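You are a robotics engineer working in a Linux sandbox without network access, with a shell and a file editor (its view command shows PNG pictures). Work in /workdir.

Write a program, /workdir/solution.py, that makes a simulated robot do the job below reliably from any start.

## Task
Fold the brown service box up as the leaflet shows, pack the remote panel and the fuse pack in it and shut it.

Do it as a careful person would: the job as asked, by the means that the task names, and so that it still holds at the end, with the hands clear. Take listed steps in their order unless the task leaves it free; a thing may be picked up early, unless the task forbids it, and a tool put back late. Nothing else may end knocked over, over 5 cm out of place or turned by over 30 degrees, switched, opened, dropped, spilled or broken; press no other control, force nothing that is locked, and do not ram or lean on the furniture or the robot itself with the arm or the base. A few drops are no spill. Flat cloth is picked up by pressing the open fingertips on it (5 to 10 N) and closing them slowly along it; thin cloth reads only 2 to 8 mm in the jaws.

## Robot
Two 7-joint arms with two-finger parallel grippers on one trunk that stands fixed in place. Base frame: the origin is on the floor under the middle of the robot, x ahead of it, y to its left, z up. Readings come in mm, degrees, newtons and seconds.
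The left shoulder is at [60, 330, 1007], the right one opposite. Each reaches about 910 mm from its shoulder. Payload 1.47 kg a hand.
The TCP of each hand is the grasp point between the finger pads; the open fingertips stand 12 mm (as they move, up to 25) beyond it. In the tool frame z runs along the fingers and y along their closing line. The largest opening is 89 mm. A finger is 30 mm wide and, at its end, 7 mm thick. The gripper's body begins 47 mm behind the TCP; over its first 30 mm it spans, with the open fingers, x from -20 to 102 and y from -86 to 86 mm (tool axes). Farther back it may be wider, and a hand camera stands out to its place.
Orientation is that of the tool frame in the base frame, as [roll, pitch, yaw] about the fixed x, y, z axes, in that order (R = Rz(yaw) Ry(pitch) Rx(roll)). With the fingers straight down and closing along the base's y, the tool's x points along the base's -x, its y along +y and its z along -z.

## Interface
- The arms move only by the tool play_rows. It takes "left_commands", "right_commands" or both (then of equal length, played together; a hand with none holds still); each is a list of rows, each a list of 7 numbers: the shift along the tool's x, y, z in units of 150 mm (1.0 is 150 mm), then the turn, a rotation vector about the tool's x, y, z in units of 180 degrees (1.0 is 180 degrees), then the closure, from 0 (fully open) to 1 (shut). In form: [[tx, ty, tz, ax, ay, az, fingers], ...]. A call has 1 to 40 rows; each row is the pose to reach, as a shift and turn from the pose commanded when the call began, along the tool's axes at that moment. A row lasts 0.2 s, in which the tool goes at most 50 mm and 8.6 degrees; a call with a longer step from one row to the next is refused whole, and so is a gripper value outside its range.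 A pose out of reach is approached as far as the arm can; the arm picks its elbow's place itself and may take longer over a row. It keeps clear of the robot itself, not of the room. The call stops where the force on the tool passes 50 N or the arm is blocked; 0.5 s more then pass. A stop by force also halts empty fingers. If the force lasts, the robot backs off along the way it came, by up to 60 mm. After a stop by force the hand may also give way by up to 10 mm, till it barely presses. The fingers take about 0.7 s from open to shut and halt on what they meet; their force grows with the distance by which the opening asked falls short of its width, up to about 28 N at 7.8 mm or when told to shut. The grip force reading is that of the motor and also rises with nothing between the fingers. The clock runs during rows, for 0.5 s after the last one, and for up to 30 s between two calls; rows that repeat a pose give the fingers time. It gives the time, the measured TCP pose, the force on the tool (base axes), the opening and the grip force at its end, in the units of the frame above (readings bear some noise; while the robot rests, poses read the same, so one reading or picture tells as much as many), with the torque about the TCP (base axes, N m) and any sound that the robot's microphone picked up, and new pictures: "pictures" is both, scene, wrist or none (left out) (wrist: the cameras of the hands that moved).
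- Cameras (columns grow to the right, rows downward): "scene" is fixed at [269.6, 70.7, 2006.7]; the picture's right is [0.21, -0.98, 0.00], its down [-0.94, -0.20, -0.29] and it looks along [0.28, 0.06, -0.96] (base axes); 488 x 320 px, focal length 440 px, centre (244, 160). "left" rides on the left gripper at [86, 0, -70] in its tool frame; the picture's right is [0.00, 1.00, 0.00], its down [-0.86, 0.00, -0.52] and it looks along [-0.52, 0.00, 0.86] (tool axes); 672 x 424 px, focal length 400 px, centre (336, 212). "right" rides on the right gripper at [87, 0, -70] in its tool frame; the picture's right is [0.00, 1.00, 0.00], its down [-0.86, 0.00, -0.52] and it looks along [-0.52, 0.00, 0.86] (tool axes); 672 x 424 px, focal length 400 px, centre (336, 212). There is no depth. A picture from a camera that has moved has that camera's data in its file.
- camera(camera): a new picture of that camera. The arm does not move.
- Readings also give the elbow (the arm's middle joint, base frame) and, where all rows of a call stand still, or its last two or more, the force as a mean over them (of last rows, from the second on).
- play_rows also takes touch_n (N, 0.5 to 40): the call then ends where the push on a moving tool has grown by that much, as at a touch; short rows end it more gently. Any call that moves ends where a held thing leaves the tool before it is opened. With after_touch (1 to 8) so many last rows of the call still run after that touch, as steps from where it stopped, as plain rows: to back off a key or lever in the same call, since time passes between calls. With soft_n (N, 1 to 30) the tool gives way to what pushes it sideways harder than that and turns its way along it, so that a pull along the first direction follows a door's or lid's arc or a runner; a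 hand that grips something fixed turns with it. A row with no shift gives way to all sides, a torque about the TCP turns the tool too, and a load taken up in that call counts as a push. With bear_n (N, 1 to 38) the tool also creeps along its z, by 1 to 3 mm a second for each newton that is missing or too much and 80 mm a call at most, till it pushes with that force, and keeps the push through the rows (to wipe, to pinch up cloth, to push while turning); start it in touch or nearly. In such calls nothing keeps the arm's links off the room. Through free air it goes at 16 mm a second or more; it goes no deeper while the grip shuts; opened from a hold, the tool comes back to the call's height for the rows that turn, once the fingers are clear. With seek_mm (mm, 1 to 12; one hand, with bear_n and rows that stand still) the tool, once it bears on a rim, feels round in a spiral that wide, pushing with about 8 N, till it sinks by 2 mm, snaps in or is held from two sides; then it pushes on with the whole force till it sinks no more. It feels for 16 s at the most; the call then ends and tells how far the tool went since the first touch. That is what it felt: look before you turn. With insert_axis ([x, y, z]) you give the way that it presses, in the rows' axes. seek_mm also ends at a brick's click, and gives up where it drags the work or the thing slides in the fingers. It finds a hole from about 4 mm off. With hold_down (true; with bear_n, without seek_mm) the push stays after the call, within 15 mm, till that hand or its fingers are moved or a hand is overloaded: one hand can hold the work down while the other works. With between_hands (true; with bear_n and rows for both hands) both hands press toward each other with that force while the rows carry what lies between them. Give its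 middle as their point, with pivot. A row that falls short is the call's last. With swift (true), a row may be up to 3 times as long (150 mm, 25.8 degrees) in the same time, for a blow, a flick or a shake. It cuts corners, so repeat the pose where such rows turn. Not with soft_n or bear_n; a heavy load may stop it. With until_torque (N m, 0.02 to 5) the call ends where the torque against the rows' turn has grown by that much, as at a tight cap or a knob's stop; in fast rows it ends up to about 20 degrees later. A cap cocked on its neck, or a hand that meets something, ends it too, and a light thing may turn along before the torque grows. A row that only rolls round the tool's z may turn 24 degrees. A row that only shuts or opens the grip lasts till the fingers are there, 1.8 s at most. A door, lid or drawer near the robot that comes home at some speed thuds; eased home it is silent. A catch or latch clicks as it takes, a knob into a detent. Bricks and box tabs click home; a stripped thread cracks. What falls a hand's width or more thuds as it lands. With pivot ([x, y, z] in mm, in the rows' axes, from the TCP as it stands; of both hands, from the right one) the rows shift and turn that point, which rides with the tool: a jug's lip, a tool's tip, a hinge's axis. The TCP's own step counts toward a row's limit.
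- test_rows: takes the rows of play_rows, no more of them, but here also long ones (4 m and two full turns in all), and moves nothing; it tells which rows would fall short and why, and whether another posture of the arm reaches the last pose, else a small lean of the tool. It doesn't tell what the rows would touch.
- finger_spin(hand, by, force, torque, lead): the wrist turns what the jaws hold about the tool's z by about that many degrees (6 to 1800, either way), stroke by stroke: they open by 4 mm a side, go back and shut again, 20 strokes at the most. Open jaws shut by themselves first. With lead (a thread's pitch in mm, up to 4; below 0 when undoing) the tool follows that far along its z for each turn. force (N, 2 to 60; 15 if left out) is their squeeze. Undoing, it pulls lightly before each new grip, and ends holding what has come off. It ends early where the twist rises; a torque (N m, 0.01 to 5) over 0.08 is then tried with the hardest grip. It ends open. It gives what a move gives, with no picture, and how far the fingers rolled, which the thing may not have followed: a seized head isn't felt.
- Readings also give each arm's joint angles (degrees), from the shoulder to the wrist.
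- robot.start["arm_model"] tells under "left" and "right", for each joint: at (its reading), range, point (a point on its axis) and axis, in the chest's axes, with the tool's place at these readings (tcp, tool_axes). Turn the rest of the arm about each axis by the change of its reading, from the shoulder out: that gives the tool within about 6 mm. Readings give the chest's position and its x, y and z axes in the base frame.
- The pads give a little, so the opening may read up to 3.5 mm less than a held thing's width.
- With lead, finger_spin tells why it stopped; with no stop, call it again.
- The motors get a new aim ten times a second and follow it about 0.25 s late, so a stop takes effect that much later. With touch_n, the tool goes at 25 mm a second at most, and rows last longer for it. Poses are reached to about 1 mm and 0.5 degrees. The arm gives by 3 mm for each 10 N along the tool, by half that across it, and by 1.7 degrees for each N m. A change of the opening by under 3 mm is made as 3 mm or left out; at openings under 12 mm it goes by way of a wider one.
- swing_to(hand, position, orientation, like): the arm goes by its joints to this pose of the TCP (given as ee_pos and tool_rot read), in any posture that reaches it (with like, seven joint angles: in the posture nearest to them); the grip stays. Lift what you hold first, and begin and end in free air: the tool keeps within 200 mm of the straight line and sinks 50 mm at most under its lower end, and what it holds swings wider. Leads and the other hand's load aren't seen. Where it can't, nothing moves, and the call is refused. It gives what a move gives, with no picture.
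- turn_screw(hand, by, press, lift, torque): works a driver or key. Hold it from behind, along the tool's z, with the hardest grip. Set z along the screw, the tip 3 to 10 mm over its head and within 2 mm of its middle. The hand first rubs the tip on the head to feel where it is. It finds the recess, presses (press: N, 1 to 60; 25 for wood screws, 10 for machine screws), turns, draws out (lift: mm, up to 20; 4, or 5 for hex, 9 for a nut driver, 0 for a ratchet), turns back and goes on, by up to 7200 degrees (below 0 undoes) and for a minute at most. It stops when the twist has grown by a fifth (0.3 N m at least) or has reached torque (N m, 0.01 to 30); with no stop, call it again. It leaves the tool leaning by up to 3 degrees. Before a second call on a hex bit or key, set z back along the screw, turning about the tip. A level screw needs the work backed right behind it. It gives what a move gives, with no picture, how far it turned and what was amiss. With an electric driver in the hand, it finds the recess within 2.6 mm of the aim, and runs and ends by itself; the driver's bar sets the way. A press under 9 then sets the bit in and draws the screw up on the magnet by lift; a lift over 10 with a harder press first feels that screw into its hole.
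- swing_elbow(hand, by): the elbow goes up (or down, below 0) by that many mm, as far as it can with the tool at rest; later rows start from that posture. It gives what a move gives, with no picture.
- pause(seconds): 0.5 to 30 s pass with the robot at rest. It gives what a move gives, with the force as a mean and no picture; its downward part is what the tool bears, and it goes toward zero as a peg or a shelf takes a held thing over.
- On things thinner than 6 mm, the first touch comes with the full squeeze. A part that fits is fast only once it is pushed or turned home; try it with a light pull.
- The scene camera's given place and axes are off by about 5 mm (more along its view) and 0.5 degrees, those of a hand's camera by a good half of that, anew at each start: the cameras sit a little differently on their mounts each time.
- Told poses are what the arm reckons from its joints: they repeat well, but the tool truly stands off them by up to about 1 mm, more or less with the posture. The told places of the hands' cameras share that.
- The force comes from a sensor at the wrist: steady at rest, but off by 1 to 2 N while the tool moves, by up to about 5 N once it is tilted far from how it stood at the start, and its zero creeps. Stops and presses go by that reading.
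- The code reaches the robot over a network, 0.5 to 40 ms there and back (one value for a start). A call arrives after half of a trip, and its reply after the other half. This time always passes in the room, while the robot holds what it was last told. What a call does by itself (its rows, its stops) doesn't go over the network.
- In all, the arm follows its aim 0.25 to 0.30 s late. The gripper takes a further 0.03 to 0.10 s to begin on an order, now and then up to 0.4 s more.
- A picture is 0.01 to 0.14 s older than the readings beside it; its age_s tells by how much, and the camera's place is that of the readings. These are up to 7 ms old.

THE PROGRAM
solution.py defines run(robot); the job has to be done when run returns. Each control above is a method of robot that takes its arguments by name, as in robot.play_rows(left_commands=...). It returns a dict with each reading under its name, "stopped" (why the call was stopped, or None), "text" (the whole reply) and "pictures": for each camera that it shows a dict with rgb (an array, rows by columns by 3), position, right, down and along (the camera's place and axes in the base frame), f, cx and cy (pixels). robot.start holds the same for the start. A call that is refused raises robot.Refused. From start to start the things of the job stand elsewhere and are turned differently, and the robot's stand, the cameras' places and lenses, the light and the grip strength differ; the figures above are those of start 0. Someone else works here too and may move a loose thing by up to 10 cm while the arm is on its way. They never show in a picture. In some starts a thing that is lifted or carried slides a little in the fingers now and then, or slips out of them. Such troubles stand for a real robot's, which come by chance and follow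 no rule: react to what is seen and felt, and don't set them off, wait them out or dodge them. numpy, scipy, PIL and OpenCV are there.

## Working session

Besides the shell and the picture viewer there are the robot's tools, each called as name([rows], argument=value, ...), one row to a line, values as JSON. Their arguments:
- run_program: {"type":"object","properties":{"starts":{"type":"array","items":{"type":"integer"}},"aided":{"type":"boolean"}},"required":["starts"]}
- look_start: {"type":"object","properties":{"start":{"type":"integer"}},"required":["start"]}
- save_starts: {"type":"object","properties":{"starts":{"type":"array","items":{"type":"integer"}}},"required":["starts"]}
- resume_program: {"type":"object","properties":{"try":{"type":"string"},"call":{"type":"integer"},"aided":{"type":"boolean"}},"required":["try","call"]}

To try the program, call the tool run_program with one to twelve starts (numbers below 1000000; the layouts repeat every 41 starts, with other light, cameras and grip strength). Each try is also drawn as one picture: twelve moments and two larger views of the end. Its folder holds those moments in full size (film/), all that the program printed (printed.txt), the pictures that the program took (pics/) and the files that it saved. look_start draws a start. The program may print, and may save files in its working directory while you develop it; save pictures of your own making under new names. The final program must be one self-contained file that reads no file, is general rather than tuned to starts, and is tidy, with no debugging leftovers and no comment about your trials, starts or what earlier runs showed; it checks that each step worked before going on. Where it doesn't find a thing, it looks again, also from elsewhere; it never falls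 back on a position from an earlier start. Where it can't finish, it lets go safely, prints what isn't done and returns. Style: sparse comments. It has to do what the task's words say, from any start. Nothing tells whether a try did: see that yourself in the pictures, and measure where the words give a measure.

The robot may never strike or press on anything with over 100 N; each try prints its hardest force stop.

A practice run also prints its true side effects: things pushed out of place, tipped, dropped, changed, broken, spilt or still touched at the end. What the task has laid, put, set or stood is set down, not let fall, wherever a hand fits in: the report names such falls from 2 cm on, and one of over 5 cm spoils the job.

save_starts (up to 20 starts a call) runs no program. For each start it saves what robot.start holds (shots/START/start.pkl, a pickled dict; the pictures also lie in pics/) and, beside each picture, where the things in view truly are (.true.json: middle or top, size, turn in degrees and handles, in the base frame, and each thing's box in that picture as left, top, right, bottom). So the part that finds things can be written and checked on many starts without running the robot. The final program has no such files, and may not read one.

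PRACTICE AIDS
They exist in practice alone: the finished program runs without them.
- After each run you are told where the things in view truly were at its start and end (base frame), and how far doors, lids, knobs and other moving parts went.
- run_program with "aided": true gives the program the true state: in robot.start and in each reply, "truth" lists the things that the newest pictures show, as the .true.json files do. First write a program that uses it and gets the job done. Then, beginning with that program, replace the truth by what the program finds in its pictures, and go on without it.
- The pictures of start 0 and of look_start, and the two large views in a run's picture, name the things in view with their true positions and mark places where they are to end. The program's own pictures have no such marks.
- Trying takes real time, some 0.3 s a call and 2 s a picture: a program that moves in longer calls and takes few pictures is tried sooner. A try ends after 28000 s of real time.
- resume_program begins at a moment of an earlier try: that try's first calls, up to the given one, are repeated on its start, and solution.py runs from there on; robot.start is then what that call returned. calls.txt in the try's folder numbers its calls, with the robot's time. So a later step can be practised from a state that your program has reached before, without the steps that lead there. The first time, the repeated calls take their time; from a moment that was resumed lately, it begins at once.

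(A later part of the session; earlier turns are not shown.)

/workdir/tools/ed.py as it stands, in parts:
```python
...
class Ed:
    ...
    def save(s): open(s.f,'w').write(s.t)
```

run_program(starts=[12001,837261,343582,482081,928001,876384,712508,39371,625959,334985,872293,70088], aided=false)

```text
start 12001: the program ran to its end; ended at 709 s after 292 calls; force stops 0; side effects: none; picture: runs/071_start12001/film.png
truly, at the start (base frame, mm): brown service box middle [587.0, 89.0, 741.0], turned -171.0 degrees; remote panel middle [529.0, -275.0, 751.0], turned 102.0 degrees; brown service box inside top [588.0, 88.0, 743.0], turned -171.0 degrees; fuse pack middle [875.0, -278.0, 752.0], turned -43.0 degrees; brown service box lid flap middle [637.0, -210.0, 741.0], turned to 0.0 degrees (shut 90.0, open 0.0); brown service box right lid wing middle [527.0, -134.0, 741.0], turned to 0.0 degrees (shut 90.0, open 0.0); brown service box lid middle [621.0, -115.0, 741.0], turned to 0.0 degrees (shut 90.0, open 0.0); brown service box right side middle [483.0, 72.0, 741.0], turned to -0.0 degrees (shut 90.0, open 0.0); brown service box right front ear middle [465.0, 178.0, 741.0], turned to -0.0 degrees (shut 90.0, open 0.0); brown service box right back ear middle [500.0, -32.0, 741.0], turned to 0.0 degrees (shut 90.0, open 0.0); brown service box left lid wing middle [717.0, -103.0, 741.0], turned to 0.0 degrees (shut 90.0, open 0.0); brown service box front wall middle [570.0, 194.0, 741.0], turned to -0.0 degrees (shut 90.0, open 0.0); brown service box wall top middle [565.0, 222.0, 741.0], turned to -0.0 degrees (shut 90.0, open 0.0); brown service box back wall middle [605.0, -16.0, 741.0], turned to -0.0 degrees (shut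 90.0, open 0.0); brown service box inner wall middle [561.0, 249.0, 741.0], turned to 0.0 degrees (shut 90.0, open 0.0); brown service box left back ear middle [709.0, 2.0, 741.0], turned to 0.0 degrees (shut 90.0, open 0.0)
truly, at the end (base frame, mm): 
truly, parts that move: brown service box lid flap turns from 90 (shut) to 0 (open) degrees: 0 at the start, 0 to 125.2 on the way, 87.2 at the end; brown service box right lid wing turns from 90 (shut) to 0 (open) degrees: 0 at the start, 0 to 164.2 on the way, 87.9 at the end; brown service box lid turns from 90 (shut) to 0 (open) degrees: 0 at the start, -2.7 to 93 on the way, 93 at the end; brown service box right side turns from 90 (shut) to 0 (open) degrees: -0 at the start, -2.1 to 135.6 on the way, 89.6 at the end; brown service box right front ear turns from 90 (shut) to 0 (open) degrees: -0 at the start, -2 to 160.2 on the way, 89.6 at the end; brown service box right back ear turns from 90 (shut) to 0 (open) degrees: 0 at the start, -2 to 159.6 on the way, 92.3 at the end; brown service box left lid wing turns from 90 (shut) to 0 (open) degrees: 0 at the start, 0 to 168.6 on the way, 87.9 at the end; brown service box front wall turns from 90 (shut) to 0 (open) degrees: -0 at the start, -0 to 90.3 on the way, 89.5 at the end
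The box is folded, packed and shut.

start 837261: the program ran to its end; ended at 695 s after 285 calls; force stops 0; side effects: none; picture: runs/071_start837261/film.png
truly, at the start (base frame, mm): brown service box middle [672.0, 291.0, 741.0], turned -3.0 degrees; remote panel middle [628.0, -204.0, 751.0], turned -92.0 degrees; brown service box inside top [672.0, 293.0, 743.0], turned -3.0 degrees; fuse pack middle [709.0, -59.0, 752.0], turned 168.0 degrees; brown service box left lid wing middle [587.0, 506.0, 741.0], turned to 0.0 degrees (shut 90.0, open 0.0)
truly, at the end (base frame, mm): 
truly, parts that move: brown service box left lid wing turns from 90 (shut) to 0 (open) degrees: 0 at the start, 0 to 164.7 on the way, 87.8 at the end; brown service box left side turns from 90 (shut) to 0 (open) degrees: -0 at the start, -3 to 134.7 on the way, 89.5 at the end; brown service box left back ear turns from 90 (shut) to 0 (open) degrees: 0 at the start, -1.1 to 158.8 on the way, 92.5 at the end; brown service box left front ear turns from 90 (shut) to 0 (open) degrees: -0 at the start, -1.1 to 160.2 on the way, 89.6 at the end; brown service box lid turns from 90 (shut) to 0 (open) degrees: 0 at the start, -2.7 to 92.3 on the way, 92.3 at the end; brown service box lid flap turns from 90 (shut) to 0 (open) degrees: 0 at the start, -0.1 to 125.1 on the way, 87.9 at the end; brown service box back wall turns from 90 (shut) to 0 (open) degrees: -0 at the start, -0.4 to 90.5 on the way, 89.7 at the end; brown service box inner wall turns from 90 (shut) to 0 (open) degrees: 0 at the start, 0 to 101.8 on the way, 98.5 at the end
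The box is folded, packed and shut.

start 343582: the program ran to its end; ended at 726 s after 298 calls; force stops 0; side effects: none; picture: runs/071_start343582/film.png
truly, at the start (base frame, mm): brown service box middle [571.0, 145.0, 741.0], turned 124.0 degrees; remote panel middle [496.0, -325.0, 751.0], turned -48.0 degrees; brown service box inside top [570.0, 144.0, 743.0], turned 124.0 degrees; fuse pack middle [651.0, -345.0, 752.0], turned 171.0 degrees; brown service box right lid wing middle [343.0, 108.0, 741.0], turned to 0.0 degrees (shut 90.0, open 0.0); brown service box right back ear middle [425.0, 174.0, 741.0], turned to 0.0 degrees (shut 90.0, open 0.0); brown service box lid middle [399.0, 30.0, 741.0], turned to -0.0 degrees (shut 90.0, open 0.0); brown service box back wall middle [483.0, 86.0, 741.0], turned to -0.0 degrees (shut 90.0, open 0.0); brown service box lid flap middle [319.0, -24.0, 741.0], turned to -0.0 degrees (shut 90.0, open 0.0); brown service box left lid wing middle [449.0, -52.0, 741.0], turned to 0.0 degrees (shut 90.0, open 0.0); brown service box right side middle [512.0, 233.0, 741.0], turned to 0.0 degrees (shut 90.0, open 0.0); brown service box left back ear middle [542.0, -2.0, 741.0], turned to 0.0 degrees (shut 90.0, open 0.0); brown service box left side middle [630.0, 56.0, 741.0], turned to -0.0 degrees (shut 90.0, open 0.0); brown service box right front ear middle [602.0, 292.0, 741.0], turned to -0.0 degrees (shut 90.0, open 0.0); brown service box front wall middle [660.0, 204.0, 741.0], turned to -0.0 degrees (shut 90.0, open 0.0)
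truly, at the end (base frame, mm): 
truly, parts that move: brown service box right lid wing turns from 90 (shut) to 0 (open) degrees: 0 at the start, 0 to 162.6 on the way, 87.9 at the end; brown service box right back ear turns from 90 (shut) to 0 (open) degrees: 0 at the start, -1.3 to 163.2 on the way, 90.1 at the end; brown service box lid turns from 90 (shut) to 0 (open) degrees: -0 at the start, -2.8 to 93 on the way, 93 at the end; brown service box back wall turns from 90 (shut) to 0 (open) degrees: -0 at the start, -0.5 to 90.5 on the way, 89.4 at the end; brown service box lid flap turns from 90 (shut) to 0 (open) degrees: -0 at the start, -0 to 125 on the way, 87.1 at the end; brown service box left lid wing turns from 90 (shut) to 0 (open) degrees: 0 at the start, 0 to 165.4 on the way, 87.9 at the end; brown service box right side turns from 90 (shut) to 0 (open) degrees: 0 at the start, -1.7 to 134.9 on the way, 89.6 at the end; brown service box left back ear turns from 90 (shut) to 0 (open) degrees: 0 at the start, -0.5 to 162.2 on the way, 92 at the end
The box is folded, packed and shut.

start 482081: the program ran to its end; ended at 743 s after 314 calls; force stops 0; side effects: none; picture: runs/071_start482081/film.png
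truly, at the start (base frame, mm): brown service box middle [613.0, 243.0, 741.0], turned 160.0 degrees; remote panel middle [488.0, -159.0, 751.0], turned -142.0 degrees; brown service box inside top [612.0, 242.0, 743.0], turned 160.0 degrees; fuse pack middle [631.0, -222.0, 752.0], turned -57.0 degrees; brown service box right side middle [513.0, 280.0, 741.0], turned to -0.0 degrees (shut 90.0, open 0.0); brown service box right back ear middle [476.0, 181.0, 741.0], turned to 0.0 degrees (shut 90.0, open 0.0); brown service box right front ear middle [551.0, 381.0, 741.0], turned to -0.0 degrees (shut 90.0, open 0.0); brown service box back wall middle [576.0, 144.0, 741.0], turned to -0.0 degrees (shut 90.0, open 0.0); brown service box right lid wing middle [449.0, 79.0, 741.0], turned to 0.0 degrees (shut 90.0, open 0.0); brown service box front wall middle [650.0, 343.0, 741.0], turned to -0.0 degrees (shut 90.0, open 0.0); brown service box wall top middle [659.0, 369.0, 741.0], turned to -0.0 degrees (shut 90.0, open 0.0); brown service box lid middle [540.0, 49.0, 741.0], turned to 0.0 degrees (shut 90.0, open 0.0); brown service box lid flap middle [507.0, -42.0, 741.0], turned to 0.0 degrees (shut 90.0, open 0.0); brown service box inner wall middle [669.0, 395.0, 741.0], turned to 0.0 degrees (shut 90.0, open 0.0); brown service box left side middle [712.0, 206.0, 741.0], turned to -0.0 degrees (shut 90.0, open 0.0); brown service box left back ear middle [675.0, 107.0, 741.0], turned to 0.0 degrees (shut 90.0, open 0.0)
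truly, at the end (base frame, mm): 
truly, parts that move: brown service box right side turns from 90 (shut) to 0 (open) degrees: -0 at the start, -1.1 to 135.7 on the way, 89.6 at the end; brown service box right back ear turns from 90 (shut) to 0 (open) degrees: 0 at the start, -2.1 to 162.7 on the way, 92.5 at the end; brown service box right front ear turns from 90 (shut) to 0 (open) degrees: -0 at the start, -2.1 to 159.3 on the way, 89.6 at the end; brown service box back wall turns from 90 (shut) to 0 (open) degrees: -0 at the start, -0.2 to 90.5 on the way, 89.7 at the end; brown service box right lid wing turns from 90 (shut) to 0 (open) degrees: 0 at the start, 0 to 168.4 on the way, 87.9 at the end; brown service box front wall turns from 90 (shut) to 0 (open) degrees: -0 at the start, -0 to 90.5 on the way, 89.5 at the end; brown service box wall top turns from 90 (shut) to 0 (open) degrees: -0 at the start, -0 to 97.4 on the way, 80.6 at the end; brown service box lid turns from 90 (shut) to 0 (open) degrees: 0 at the start, -2.8 to 92.7 on the way, 92.7 at the end
The box is folded, packed and shut.

start 928001: the program ran to its end; ended at 734 s after 317 calls; force stops 0; side effects: none; picture: runs/071_start928001/film.png
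truly, at the start (base frame, mm): brown service box middle [482.0, 155.0, 741.0], turned -22.0 degrees; remote panel middle [427.0, -153.0, 751.0], turned 132.0 degrees; brown service box inside top [483.0, 156.0, 743.0], turned -22.0 degrees; fuse pack middle [576.0, -157.0, 752.0], turned -150.0 degrees; brown service box left side middle [384.0, 195.0, 741.0], turned to -0.0 degrees (shut 90.0, open 0.0); brown service box left back ear middle [425.0, 293.0, 741.0], turned to 0.0 degrees (shut 90.0, open 0.0); brown service box inner wall middle [421.0, 5.0, 741.0], turned to 0.0 degrees (shut 90.0, open 0.0); brown service box back wall middle [523.0, 253.0, 741.0], turned to -0.0 degrees (shut 90.0, open 0.0); brown service box left front ear middle [343.0, 96.0, 741.0], turned to -0.0 degrees (shut 90.0, open 0.0); brown service box front wall middle [442.0, 56.0, 741.0], turned to -0.0 degrees (shut 90.0, open 0.0); brown service box wall top middle [431.0, 30.0, 741.0], turned to -0.0 degrees (shut 90.0, open 0.0); brown service box right front ear middle [539.0, 15.0, 741.0], turned to -0.0 degrees (shut 90.0, open 0.0); brown service box right side middle [581.0, 114.0, 741.0], turned to -0.0 degrees (shut 90.0, open 0.0); brown service box left lid wing middle [474.0, 386.0, 741.0], turned to 0.0 degrees (shut 90.0, open 0.0); brown service box lid middle [561.0, 346.0, 741.0], turned to 0.0 degrees (shut 90.0, open 0.0); brown service box right back ear middle [621.0, 212.0, 741.0], turned to 0.0 degrees (shut 90.0, open 0.0)
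truly, at the end (base frame, mm): 
truly, parts that move: brown service box left side turns from 90 (shut) to 0 (open) degrees: -0 at the start, -2.8 to 136.2 on the way, 89.6 at the end; brown service box left back ear turns from 90 (shut) to 0 (open) degrees: 0 at the start, -3.1 to 159.9 on the way, 92.1 at the end; brown service box inner wall turns from 90 (shut) to 0 (open) degrees: 0 at the start, -0.1 to 107.7 on the way, 98 at the end; brown service box back wall turns from 90 (shut) to 0 (open) degrees: -0 at the start, -0.4 to 90.5 on the way, 89.4 at the end; brown service box left front ear turns from 90 (shut) to 0 (open) degrees: -0 at the start, -3.1 to 161.3 on the way, 89.6 at the end; brown service box front wall turns from 90 (shut) to 0 (open) degrees: -0 at the start, -0 to 90.5 on the way, 89.5 at the end; brown service box wall top turns from 90 (shut) to 0 (open) degrees: -0 at the start, -0.2 to 97.4 on the way, 81 at the end; brown service box right front ear turns from 90 (shut) to 0 (open) degrees: -0 at the start, -0.2 to 159.9 on the way, 89.6 at the end
The box is folded, packed and shut.

start 876384: the program ran to its end; ended at 810 s after 328 calls; force stops 0; side effects: none; picture: runs/071_start876384/film.png
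truly, at the start (base frame, mm): brown service box middle [636.0, 322.0, 741.0], turned -173.0 degrees; remote panel middle [482.0, -133.0, 751.0], turned 160.0 degrees; brown service box inside top [636.0, 320.0, 743.0], turned -173.0 degrees; fuse pack middle [614.0, -83.0, 752.0], turned -35.0 degrees; brown service box right front ear middle [518.0, 417.0, 741.0], turned to -0.0 degrees (shut 90.0, open 0.0); brown service box right lid wing middle [565.0, 102.0, 741.0], turned to 0.0 degrees (shut 90.0, open 0.0); brown service box lid flap middle [670.0, 20.0, 741.0], turned to 0.0 degrees (shut 90.0, open 0.0); brown service box inner wall middle [617.0, 483.0, 741.0], turned to 0.0 degrees (shut 90.0, open 0.0)
truly, at the end (base frame, mm): 
truly, parts that move: brown service box right front ear turns from 90 (shut) to 0 (open) degrees: -0 at the start, -5.1 to 161.3 on the way, 89.6 at the end; brown service box right lid wing turns from 90 (shut) to 0 (open) degrees: 0 at the start, 0 to 167 on the way, 87.9 at the end; brown service box lid flap turns from 90 (shut) to 0 (open) degrees: 0 at the start, -0.1 to 125.1 on the way, 87.6 at the end; brown service box inner wall turns from 90 (shut) to 0 (open) degrees: 0 at the start, 0 to 107.7 on the way, 97.3 at the end; brown service box right side turns from 90 (shut) to 0 (open) degrees: -0 at the start, -2.8 to 137.4 on the way, 89.6 at the end; brown service box right back ear turns from 90 (shut) to 0 (open) degrees: 0 at the start, -5.1 to 162.3 on the way, 92.8 at the end; brown service box front wall turns from 90 (shut) to 0 (open) degrees: -0 at the start, -0 to 90.5 on the way, 89.5 at the end; brown service box wall top turns from 90 (shut) to 0 (open) degrees: -0 at the start, -0 to 97.7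 on the way, 81.8 at the end
The box is folded, packed and shut.

start 712508: the program ran to its end; ended at 678 s after 299 calls; force stops 0; side effects: none; picture: runs/071_start712508/film.png
truly, at the start (base frame, mm): brown service box middle [496.0, 208.0, 741.0], turned 14.0 degrees; remote panel middle [544.0, -89.0, 751.0], turned 30.0 degrees; brown service box inside top [495.0, 209.0, 743.0], turned 14.0 degrees; fuse pack middle [684.0, -92.0, 752.0], turned -42.0 degrees; brown service box back wall middle [469.0, 311.0, 741.0], turned to -0.0 degrees (shut 90.0, open 0.0); brown service box left side middle [393.0, 181.0, 741.0], turned to 0.0 degrees (shut 90.0, open 0.0); brown service box left back ear middle [367.0, 284.0, 741.0], turned to 0.0 degrees (shut 90.0, open 0.0); brown service box right side middle [599.0, 234.0, 741.0], turned to -0.0 degrees (shut 90.0, open 0.0); brown service box right back ear middle [572.0, 337.0, 741.0], turned to 0.0 degrees (shut 90.0, open 0.0); brown service box front wall middle [522.0, 105.0, 741.0], turned to -0.0 degrees (shut 90.0, open 0.0); brown service box lid middle [444.0, 409.0, 741.0], turned to 0.0 degrees (shut 90.0, open 0.0); brown service box left front ear middle [420.0, 77.0, 741.0], turned to -0.0 degrees (shut 90.0, open 0.0); brown service box wall top middle [529.0, 78.0, 741.0], turned to -0.0 degrees (shut 90.0, open 0.0); brown service box left lid wing middle [350.0, 388.0, 741.0], turned to 0.0 degrees (shut 90.0, open 0.0); brown service box right front ear middle [625.0, 130.0, 741.0], turned to -0.0 degrees (shut 90.0, open 0.0); brown service box right lid wing middle [536.0, 436.0, 741.0], turned to 0.0 degrees (shut 90.0, open 0.0)
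truly, at the end (base frame, mm): brown service box inside top [475.0, 77.0, 743.0], turned 0.0 degrees
truly, parts that move: brown service box back wall turns from 90 (shut) to 0 (open) degrees: -0 at the start, -0.1 to 90.5 on the way, 90.1 at the end; brown service box left side turns from 90 (shut) to 0 (open) degrees: 0 at the start, -1.6 to 136 on the way, 89.6 at the end; brown service box left back ear turns from 90 (shut) to 0 (open) degrees: 0 at the start, -2.7 to 161.3 on the way, 92.9 at the end; brown service box right side turns from 90 (shut) to 0 (open) degrees: -0 at the start, -0 to 131.9 on the way, 89.6 at the end; brown service box right back ear turns from 90 (shut) to 0 (open) degrees: 0 at the start, 0 to 159.4 on the way, 92.9 at the end; brown service box front wall turns from 90 (shut) to 0 (open) degrees: -0 at the start, -0 to 90.5 on the way, 89.5 at the end; brown service box lid turns from 90 (shut) to 0 (open) degrees: 0 at the start, -2.6 to 92.4 on the way, 92.4 at the end; brown service box left front ear turns from 90 (shut) to 0 (open) degrees: -0 at the start, -2.7 to 160.3 on the way, 89.6 at the end
The box is folded, packed and shut.

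start 39371: the program ran to its end; ended at 711 s after 304 calls; force stops 0; side effects: none; picture: runs/071_start39371/film.png
truly, at the start (base frame, mm): brown service box middle [622.0, 153.0, 741.0], turned -3.0 degrees; remote panel middle [632.0, -161.0, 751.0], turned -147.0 degrees; brown service box inside top [622.0, 154.0, 743.0], turned -3.0 degrees; fuse pack middle [394.0, -151.0, 752.0], turned -96.0 degrees; brown service box left side middle [516.0, 158.0, 741.0], turned to -0.0 degrees (shut 90.0, open 0.0); brown service box left back ear middle [522.0, 264.0, 741.0], turned to 0.0 degrees (shut 90.0, open 0.0); brown service box left front ear middle [511.0, 51.0, 741.0], turned to -0.0 degrees (shut 90.0, open 0.0); brown service box inner wall middle [613.0, -9.0, 741.0], turned to 0.0 degrees (shut 90.0, open 0.0); brown service box wall top middle [615.0, 19.0, 741.0], turned to -0.0 degrees (shut 90.0, open 0.0); brown service box back wall middle [628.0, 259.0, 741.0], turned to -0.0 degrees (shut 90.0, open 0.0); brown service box front wall middle [616.0, 46.0, 741.0], turned to -0.0 degrees (shut 90.0, open 0.0); brown service box left lid wing middle [538.0, 368.0, 741.0], turned to 0.0 degrees (shut 90.0, open 0.0); brown service box lid middle [633.0, 360.0, 741.0], turned to 0.0 degrees (shut 90.0, open 0.0); brown service box right side middle [728.0, 147.0, 741.0], turned to -0.0 degrees (shut 90.0, open 0.0)
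truly, at the end (base frame, mm): 
truly, parts that move: brown service box left side turns from 90 (shut) to 0 (open) degrees: -0 at the start, -3.2 to 135.7 on the way, 89.6 at the end; brown service box left back ear turns from 90 (shut) to 0 (open) degrees: 0 at the start, -2.1 to 160.1 on the way, 92.6 at the end; brown service box left front ear turns from 90 (shut) to 0 (open) degrees: -0 at the start, -2.2 to 159.6 on the way, 89.6 at the end; brown service box inner wall turns from 90 (shut) to 0 (open) degrees: 0 at the start, 0 to 107.8 on the way, 98.7 at the end; brown service box wall top turns from 90 (shut) to 0 (open) degrees: -0 at the start, -0 to 97.3 on the way, 80.4 at the end; brown service box back wall turns from 90 (shut) to 0 (open) degrees: -0 at the start, -0.3 to 90.5 on the way, 89.7 at the end; brown service box front wall turns from 90 (shut) to 0 (open) degrees: -0 at the start, -0 to 90.5 on the way, 89.5 at the end; brown service box left lid wing turns from 90 (shut) to 0 (open) degrees: 0 at the start, 0 to 167.8 on the way, 87.9 at the end
The box is folded, packed and shut.

start 625959: the program ran to its end; ended at 689 s after 286 calls; force stops 0; side effects: none; picture: runs/071_start625959/film.png
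truly, at the start (base frame, mm): brown service box middle [562.0, 251.0, 741.0], turned 166.0 degrees; remote panel middle [586.0, -258.0, 751.0], turned -132.0 degrees; brown service box inside top [562.0, 249.0, 743.0], turned 166.0 degrees; fuse pack middle [640.0, -145.0, 752.0], turned 174.0 degrees; brown service box right side middle [459.0, 276.0, 741.0], turned to -0.0 degrees (shut 90.0, open 0.0); brown service box right front ear middle [486.0, 381.0, 741.0], turned to -0.0 degrees (shut 90.0, open 0.0); brown service box right back ear middle [434.0, 174.0, 741.0], turned to 0.0 degrees (shut 90.0, open 0.0); brown service box front wall middle [588.0, 354.0, 741.0], turned to -0.0 degrees (shut 90.0, open 0.0); brown service box wall top middle [595.0, 381.0, 741.0], turned to -0.0 degrees (shut 90.0, open 0.0); brown service box back wall middle [537.0, 148.0, 741.0], turned to -0.0 degrees (shut 90.0, open 0.0); brown service box inner wall middle [602.0, 408.0, 741.0], turned to 0.0 degrees (shut 90.0, open 0.0); brown service box right lid wing middle [419.0, 70.0, 741.0], turned to 0.0 degrees (shut 90.0, open 0.0); brown service box left side middle [665.0, 225.0, 741.0], turned to -0.0 degrees (shut 90.0, open 0.0); brown service box left front ear middle [691.0, 329.0, 741.0], turned to -0.0 degrees (shut 90.0, open 0.0); brown service box lid flap middle [489.0, -44.0, 741.0], turned to 0.0 degrees (shut 90.0, open 0.0); brown service box lid middle [512.0, 50.0, 741.0], turned to 0.0 degrees (shut 90.0, open 0.0)
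truly, at the end (base frame, mm): 
truly, parts that move: brown service box right side turns from 90 (shut) to 0 (open) degrees: -0 at the start, -1.4 to 135.5 on the way, 89.6 at the end; brown service box right front ear turns from 90 (shut) to 0 (open) degrees: -0 at the start, -1.8 to 160 on the way, 89.6 at the end; brown service box right back ear turns from 90 (shut) to 0 (open) degrees: 0 at the start, -1.8 to 161.2 on the way, 92.9 at the end; brown service box front wall turns from 90 (shut) to 0 (open) degrees: -0 at the start, -0 to 89.9 on the way, 89.5 at the end; brown service box wall top turns from 90 (shut) to 0 (open) degrees: -0 at the start, -0 to 96.9 on the way, 81 at the end; brown service box back wall turns from 90 (shut) to 0 (open) degrees: -0 at the start, -0.4 to 90.5 on the way, 90.2 at the end; brown service box inner wall turns from 90 (shut) to 0 (open) degrees: 0 at the start, 0 to 109 on the way, 98.1 at the end; brown service box right lid wing turns from 90 (shut) to 0 (open) degrees: 0 at the start, 0 to 163.3 on the way, 87.9 at the end
The box is folded, packed and shut.

start 334985: the program ran to its end; ended at 674 s after 296 calls; force stops 0; side effects: none; picture: runs/071_start334985/film.png
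truly, at the start (base frame, mm): brown service box middle [520.0, 209.0, 741.0], turned 11.0 degrees; remote panel middle [524.0, -139.0, 751.0], turned -43.0 degrees; brown service box inside top [519.0, 211.0, 743.0], turned 11.0 degrees; fuse pack middle [680.0, -58.0, 752.0], turned -36.0 degrees; brown service box back wall middle [500.0, 314.0, 741.0], turned to -0.0 degrees (shut 90.0, open 0.0); brown service box left back ear middle [396.0, 294.0, 741.0], turned to 0.0 degrees (shut 90.0, open 0.0); brown service box left side middle [415.0, 190.0, 741.0], turned to -0.0 degrees (shut 90.0, open 0.0); brown service box right back ear middle [604.0, 333.0, 741.0], turned to 0.0 degrees (shut 90.0, open 0.0); brown service box lid middle [481.0, 413.0, 741.0], turned to 0.0 degrees (shut 90.0, open 0.0); brown service box right side middle [624.0, 229.0, 741.0], turned to -0.0 degrees (shut 90.0, open 0.0); brown service box left lid wing middle [387.0, 398.0, 741.0], turned to 0.0 degrees (shut 90.0, open 0.0); brown service box front wall middle [539.0, 105.0, 741.0], turned to -0.0 degrees (shut 90.0, open 0.0); brown service box left front ear middle [435.0, 84.0, 741.0], turned to -0.0 degrees (shut 90.0, open 0.0); brown service box wall top middle [544.0, 77.0, 741.0], turned to -0.0 degrees (shut 90.0, open 0.0); brown service box right lid wing middle [575.0, 434.0, 741.0], turned to 0.0 degrees (shut 90.0, open 0.0); brown service box right front ear middle [644.0, 123.0, 741.0], turned to -0.0 degrees (shut 90.0, open 0.0)
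truly, at the end (base frame, mm): 
truly, parts that move: brown service box back wall turns from 90 (shut) to 0 (open) degrees: -0 at the start, -0.3 to 90.5 on the way, 89.5 at the end; brown service box left back ear turns from 90 (shut) to 0 (open) degrees: 0 at the start, -2 to 160.8 on the way, 90.1 at the end; brown service box left side turns from 90 (shut) to 0 (open) degrees: -0 at the start, -2.3 to 135.5 on the way, 89.6 at the end; brown service box right back ear turns from 90 (shut) to 0 (open) degrees: 0 at the start, -0.4 to 160.2 on the way, 92.3 at the end; brown service box lid turns from 90 (shut) to 0 (open) degrees: 0 at the start, -2.7 to 93 on the way, 93 at the end; brown service box right side turns from 90 (shut) to 0 (open) degrees: -0 at the start, -0 to 132.6 on the way, 89.6 at the end; brown service box left lid wing turns from 90 (shut) to 0 (open) degrees: 0 at the start, 0 to 166.2 on the way, 87.9 at the end; brown service box front wall turns from 90 (shut) to 0 (open) degrees: -0 at the start, -0 to 90.4 on the way, 89.5 at the end
The box is folded, packed and shut.

start 872293: the program ran to its end; ended at 728 s after 300 calls; force stops 0; side effects: none; picture: runs/071_start872293/film.png
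truly, at the start (base frame, mm): brown service box middle [617.0, 166.0, 741.0], turned 166.0 degrees; remote panel middle [478.0, -266.0, 751.0], turned 1.0 degrees; brown service box inside top [617.0, 164.0, 743.0], turned 166.0 degrees; fuse pack middle [665.0, -316.0, 752.0], turned -101.0 degrees; brown service box right back ear middle [488.0, 90.0, 741.0], turned to 0.0 degrees (shut 90.0, open 0.0); brown service box right side middle [514.0, 192.0, 741.0], turned to -0.0 degrees (shut 90.0, open 0.0); brown service box right lid wing middle [472.0, -14.0, 741.0], turned to 0.0 degrees (shut 90.0, open 0.0); brown service box back wall middle [591.0, 63.0, 741.0], turned to -0.0 degrees (shut 90.0, open 0.0); brown service box lid flap middle [541.0, -128.0, 741.0], turned to 0.0 degrees (shut 90.0, open 0.0); brown service box lid middle [565.0, -35.0, 741.0], turned to 0.0 degrees (shut 90.0, open 0.0); brown service box right front ear middle [541.0, 296.0, 741.0], turned to -0.0 degrees (shut 90.0, open 0.0); brown service box front wall middle [644.0, 269.0, 741.0], turned to -0.0 degrees (shut 90.0, open 0.0); brown service box left back ear middle [693.0, 37.0, 741.0], turned to 0.0 degrees (shut 90.0, open 0.0); brown service box left lid wing middle [657.0, -62.0, 741.0], turned to 0.0 degrees (shut 90.0, open 0.0); brown service box left side middle [720.0, 139.0, 741.0], turned to -0.0 degrees (shut 90.0, open 0.0); brown service box wall top middle [651.0, 296.0, 741.0], turned to -0.0 degrees (shut 90.0, open 0.0)
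truly, at the end (base frame, mm): 
truly, parts that move: brown service box right back ear turns from 90 (shut) to 0 (open) degrees: 0 at the start, -3.5 to 159.8 on the way, 93.4 at the end; brown service box right side turns from 90 (shut) to 0 (open) degrees: -0 at the start, -4.7 to 136.5 on the way, 89.6 at the end; brown service box right lid wing turns from 90 (shut) to 0 (open) degrees: 0 at the start, 0 to 168.4 on the way, 87.9 at the end; brown service box back wall turns from 90 (shut) to 0 (open) degrees: -0 at the start, -0.3 to 90.5 on the way, 90.3 at the end; brown service box lid flap turns from 90 (shut) to 0 (open) degrees: 0 at the start, 0 to 125.1 on the way, 88.1 at the end; brown service box lid turns from 90 (shut) to 0 (open) degrees: 0 at the start, -2.7 to 92.2 on the way, 92.2 at the end; brown service box right front ear turns from 90 (shut) to 0 (open) degrees: -0 at the start, -3.5 to 160.1 on the way, 89.6 at the end; brown service box front wall turns from 90 (shut) to 0 (open) degrees: -0 at the start, -0 to 90.2 on the way, 89.5 at the end
The box is folded, packed and shut.

start 70088: the program ran to its end; ended at 650 s after 283 calls; force stops 0; side effects: none; picture: runs/071_start70088/film.png
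truly, at the start (base frame, mm): brown service box middle [619.0, 86.0, 741.0], turned 6.0 degrees; remote panel middle [634.0, -179.0, 751.0], turned -125.0 degrees; brown service box inside top [619.0, 88.0, 743.0], turned 6.0 degrees; fuse pack middle [756.0, -224.0, 752.0], turned 104.0 degrees; brown service box left back ear middle [503.0, 181.0, 741.0], turned to 0.0 degrees (shut 90.0, open 0.0); brown service box back wall middle [608.0, 192.0, 741.0], turned to -0.0 degrees (shut 90.0, open 0.0); brown service box left lid wing middle [502.0, 286.0, 741.0], turned to 0.0 degrees (shut 90.0, open 0.0); brown service box lid middle [598.0, 292.0, 741.0], turned to 0.0 degrees (shut 90.0, open 0.0); brown service box left side middle [514.0, 75.0, 741.0], turned to -0.0 degrees (shut 90.0, open 0.0); brown service box right back ear middle [714.0, 202.0, 741.0], turned to 0.0 degrees (shut 90.0, open 0.0); brown service box right lid wing middle [693.0, 305.0, 741.0], turned to 0.0 degrees (shut 90.0, open 0.0); brown service box lid flap middle [588.0, 388.0, 741.0], turned to 0.0 degrees (shut 90.0, open 0.0); brown service box right side middle [725.0, 97.0, 741.0], turned to -0.0 degrees (shut 90.0, open 0.0); brown service box left front ear middle [525.0, -32.0, 741.0], turned to -0.0 degrees (shut 90.0, open 0.0); brown service box front wall middle [630.0, -20.0, 741.0], turned to -0.0 degrees (shut 90.0, open 0.0); brown service box wall top middle [633.0, -47.0, 741.0], turned to -0.0 degrees (shut 90.0, open 0.0)
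truly, at the end (base frame, mm): 
truly, parts that move: brown service box left back ear turns from 90 (shut) to 0 (open) degrees: 0 at the start, -3.6 to 162.6 on the way, 91.9 at the end; brown service box back wall turns from 90 (shut) to 0 (open) degrees: -0 at the start, -0.2 to 90.5 on the way, 89.2 at the end; brown service box left lid wing turns from 90 (shut) to 0 (open) degrees: 0 at the start, 0 to 164.9 on the way, 87.8 at the end; brown service box lid turns from 90 (shut) to 0 (open) degrees: 0 at the start, -2.7 to 92.7 on the way, 92.7 at the end; brown service box left side turns from 90 (shut) to 0 (open) degrees: -0 at the start, -2.1 to 136.5 on the way, 89.5 at the end; brown service box right back ear turns from 90 (shut) to 0 (open) degrees: 0 at the start, -0.7 to 159.4 on the way, 91.9 at the end; brown service box right lid wing turns from 90 (shut) to 0 (open) degrees: 0 at the start, 0 to 165.1 on the way, 87.8 at the end; brown service box lid flap turns from 90 (shut) to 0 (open) degrees: 0 at the start, 0 to 122.7 on the way, 87.4 at the end
The box is folded, packed and shut.
```

```bash
cd /workdir && ls && ls -d */071* 2>/dev/null; ls runs 2>/dev/null | tail -20; wc solution.py
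```

```text
exp
pics
runs
shots
solution.py
src
src_bak_062
src_bak_066
src_bak_067
src_bak_071
start0
tools
runs/071_start12001
runs/071_start334985
runs/071_start343582
runs/071_start39371
runs/071_start482081
runs/071_start625959
runs/071_start70088
runs/071_start712508
runs/071_start837261
runs/071_start872293
runs/071_start876384
runs/071_start928001
069_start45678
069_start50505
069_start56790
069_start67890
069_start78901
069_start89012
069_start90123
070_start12001
071_start12001
071_start334985
071_start343582
071_start39371
071_start482081
071_start625959
071_start70088
071_start712508
071_start837261
071_start872293
071_start876384
071_start928001
 1536  9073 75493 solution.py
```

```bash
cd /workdir && ls runs/071_start928001 && ls runs/071_start928001/film && ls runs/071_start928001/pics/*.png && cat runs/071_start928001/printed.txt && cat tools/mont.py; for d in runs/071_*; do echo $d $(ls $d/pics/*.png | wc -l) $(wc -l < $d/calls.txt) "$(tail -1 $d/printed.txt)"; done
```

```text
calls.txt
film
film.png
pics
printed.txt
solution.py
00_0s.png
01_28s.png
02_69s.png
03_93s.png
04_120s.png
05_157s.png
06_227s.png
07_288s.png
08_366s.png
09_469s.png
10_648s.png
11_734s.png
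runs/071_start928001/pics/000_left.png
runs/071_start928001/pics/000_right.png
runs/071_start928001/pics/000_scene.png
runs/071_start928001/pics/006_left.png
runs/071_start928001/pics/007_right.png
runs/071_start928001/pics/010_right.png
runs/071_start928001/pics/013_right.png
runs/071_start928001/pics/015_right.png
runs/071_start928001/pics/026_right.png
runs/071_start928001/pics/028_right.png
runs/071_start928001/pics/031_right.png
runs/071_start928001/pics/041_right.png
runs/071_start928001/pics/044_right.png
runs/071_start928001/pics/047_left.png
runs/071_start928001/pics/050_left.png
runs/071_start928001/pics/054_left.png
runs/071_start928001/pics/058_left.png
runs/071_start928001/pics/066_left.png
runs/071_start928001/pics/075_left.png
runs/071_start928001/pics/083_left.png
runs/071_start928001/pics/090_left.png
runs/071_start928001/pics/095_right.png
runs/071_start928001/pics/097_right.png
runs/071_start928001/pics/101_right.png
runs/071_start928001/pics/114_right.png
runs/071_start928001/pics/115_left.png
runs/071_start928001/pics/122_right.png
runs/071_start928001/pics/123_left.png
runs/071_start928001/pics/134_right.png
runs/071_start928001/pics/135_left.png
runs/071_start928001/pics/148_right.png
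runs/071_start928001/pics/149_left.png
runs/071_start928001/pics/163_right.png
runs/071_start928001/pics/164_left.png
runs/071_start928001/pics/176_right.png
runs/071_start928001/pics/177_left.png
runs/071_start928001/pics/189_right.png
runs/071_start928001/pics/190_left.png
runs/071_start928001/pics/209_right.png
runs/071_start928001/pics/210_left.png
runs/071_start928001/pics/229_right.png
runs/071_start928001/pics/230_left.png
runs/071_start928001/pics/241_right.png
runs/071_start928001/pics/242_left.png
runs/071_start928001/pics/248_right.png
runs/071_start928001/pics/249_left.png
runs/071_start928001/pics/261_right.png
runs/071_start928001/pics/262_left.png
runs/071_start928001/pics/273_right.png
runs/071_start928001/pics/274_left.png
runs/071_start928001/pics/276_right.png
runs/071_start928001/pics/277_left.png
runs/071_start928001/pics/281_right.png
runs/071_start928001/pics/283_right.png
runs/071_start928001/pics/286_right.png
runs/071_start928001/pics/292_left.png
runs/071_start928001/pics/298_right.png
runs/071_start928001/pics/299_left.png
runs/071_start928001/pics/303_right.png
runs/071_start928001/pics/305_right.png
runs/071_start928001/pics/307_right.png
runs/071_start928001/pics/316_right.png
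runs/071_start928001/pics/317_left.png
runs/071_start928001/pics/320_right.png
runs/071_start928001/pics/322_right.png
runs/071_start928001/pics/324_right.png
runs/071_start928001/pics/330_left.png
runs/071_start928001/pics/339_right.png
runs/071_start928001/pics/340_left.png
runs/071_start928001/pics/363_right.png
runs/071_start928001/pics/364_left.png
The box is folded, packed and shut.
import sys,glob
from PIL import Image, ImageDraw
# usage: mont.py out cols scale files...
out,cols,sc=sys.argv[1],int(sys.argv[2]),float(sys.argv[3]); fs=sys.argv[4:]
ims=[Image.open(f).convert('RGB') for f in fs]
W,H=int(672*sc),int(424*sc)
M=Image.new('RGB',(W*cols,H*((len(ims)+cols-1)//cols)))
for i,(f,im) in enumerate(zip(fs,ims)):
    k=min(W/im.width,H/im.height); im=im.resize((int(im.width*k),int(im.height*k)),Image.LANCZOS)
    ImageDraw.Draw(im).text((4,4),f.split('/')[-1][:-4],fill=(255,255,0))
    M.paste(im,(W*(i%cols),H*(i//cols)))
M.save(out)
runs/071_start12001 64 292 The box is folded, packed and shut.
runs/071_start334985 65 296 The box is folded, packed and shut.
runs/071_start343582 65 298 The box is folded, packed and shut.
runs/071_start39371 67 304 The box is folded, packed and shut.
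runs/071_start482081 70 314 The box is folded, packed and shut.
runs/071_start625959 63 286 The box is folded, packed and shut.
runs/071_start70088 63 283 The box is folded, packed and shut.
runs/071_start712508 66 299 The box is folded, packed and shut.
runs/071_start837261 62 285 The box is folded, packed and shut.
runs/071_start872293 64 300 The box is folded, packed and shut.
runs/071_start876384 70 328 The box is folded, packed and shut.
runs/071_start928001 71 317 The box is folded, packed and shut.
```

```bash
cd /workdir && cat > /tmp/m.py <<'E'
import glob
from PIL import Image, ImageDraw
runs=sorted(glob.glob('runs/071_*'))
for part in range(3):
    rs=runs[part*4:part*4+4]
    W,H=450,284
    M=Image.new('RGB',(W*4,H*len(rs)))
    for j,r in enumerate(rs):
        ps=sorted(glob.glob(r+'/pics/*.png'))
        fs=[ps[-4],ps[-2],ps[-1],sorted(glob.glob(r+'/film/*.png'))[-1]]
        for i,f in enumerate(fs):
            im=Image.open(f).convert('RGB'); k=min(W/im.width,H/im.height)
            im=im.resize((int(im.width*k),int(im.height*k)),Image.LANCZOS)
            ImageDraw.Draw(im).text((4,4),r[14:]+' '+f.split('/')[-1],fill=(255,255,0))
            M.paste(im,(W*i,H*j))
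    M.save(f'/tmp/v{part}.png')
E
python3 /tmp/m.py; cmp solution.py runs/071_start928001/solution.py && echo same
```

```text
same
```

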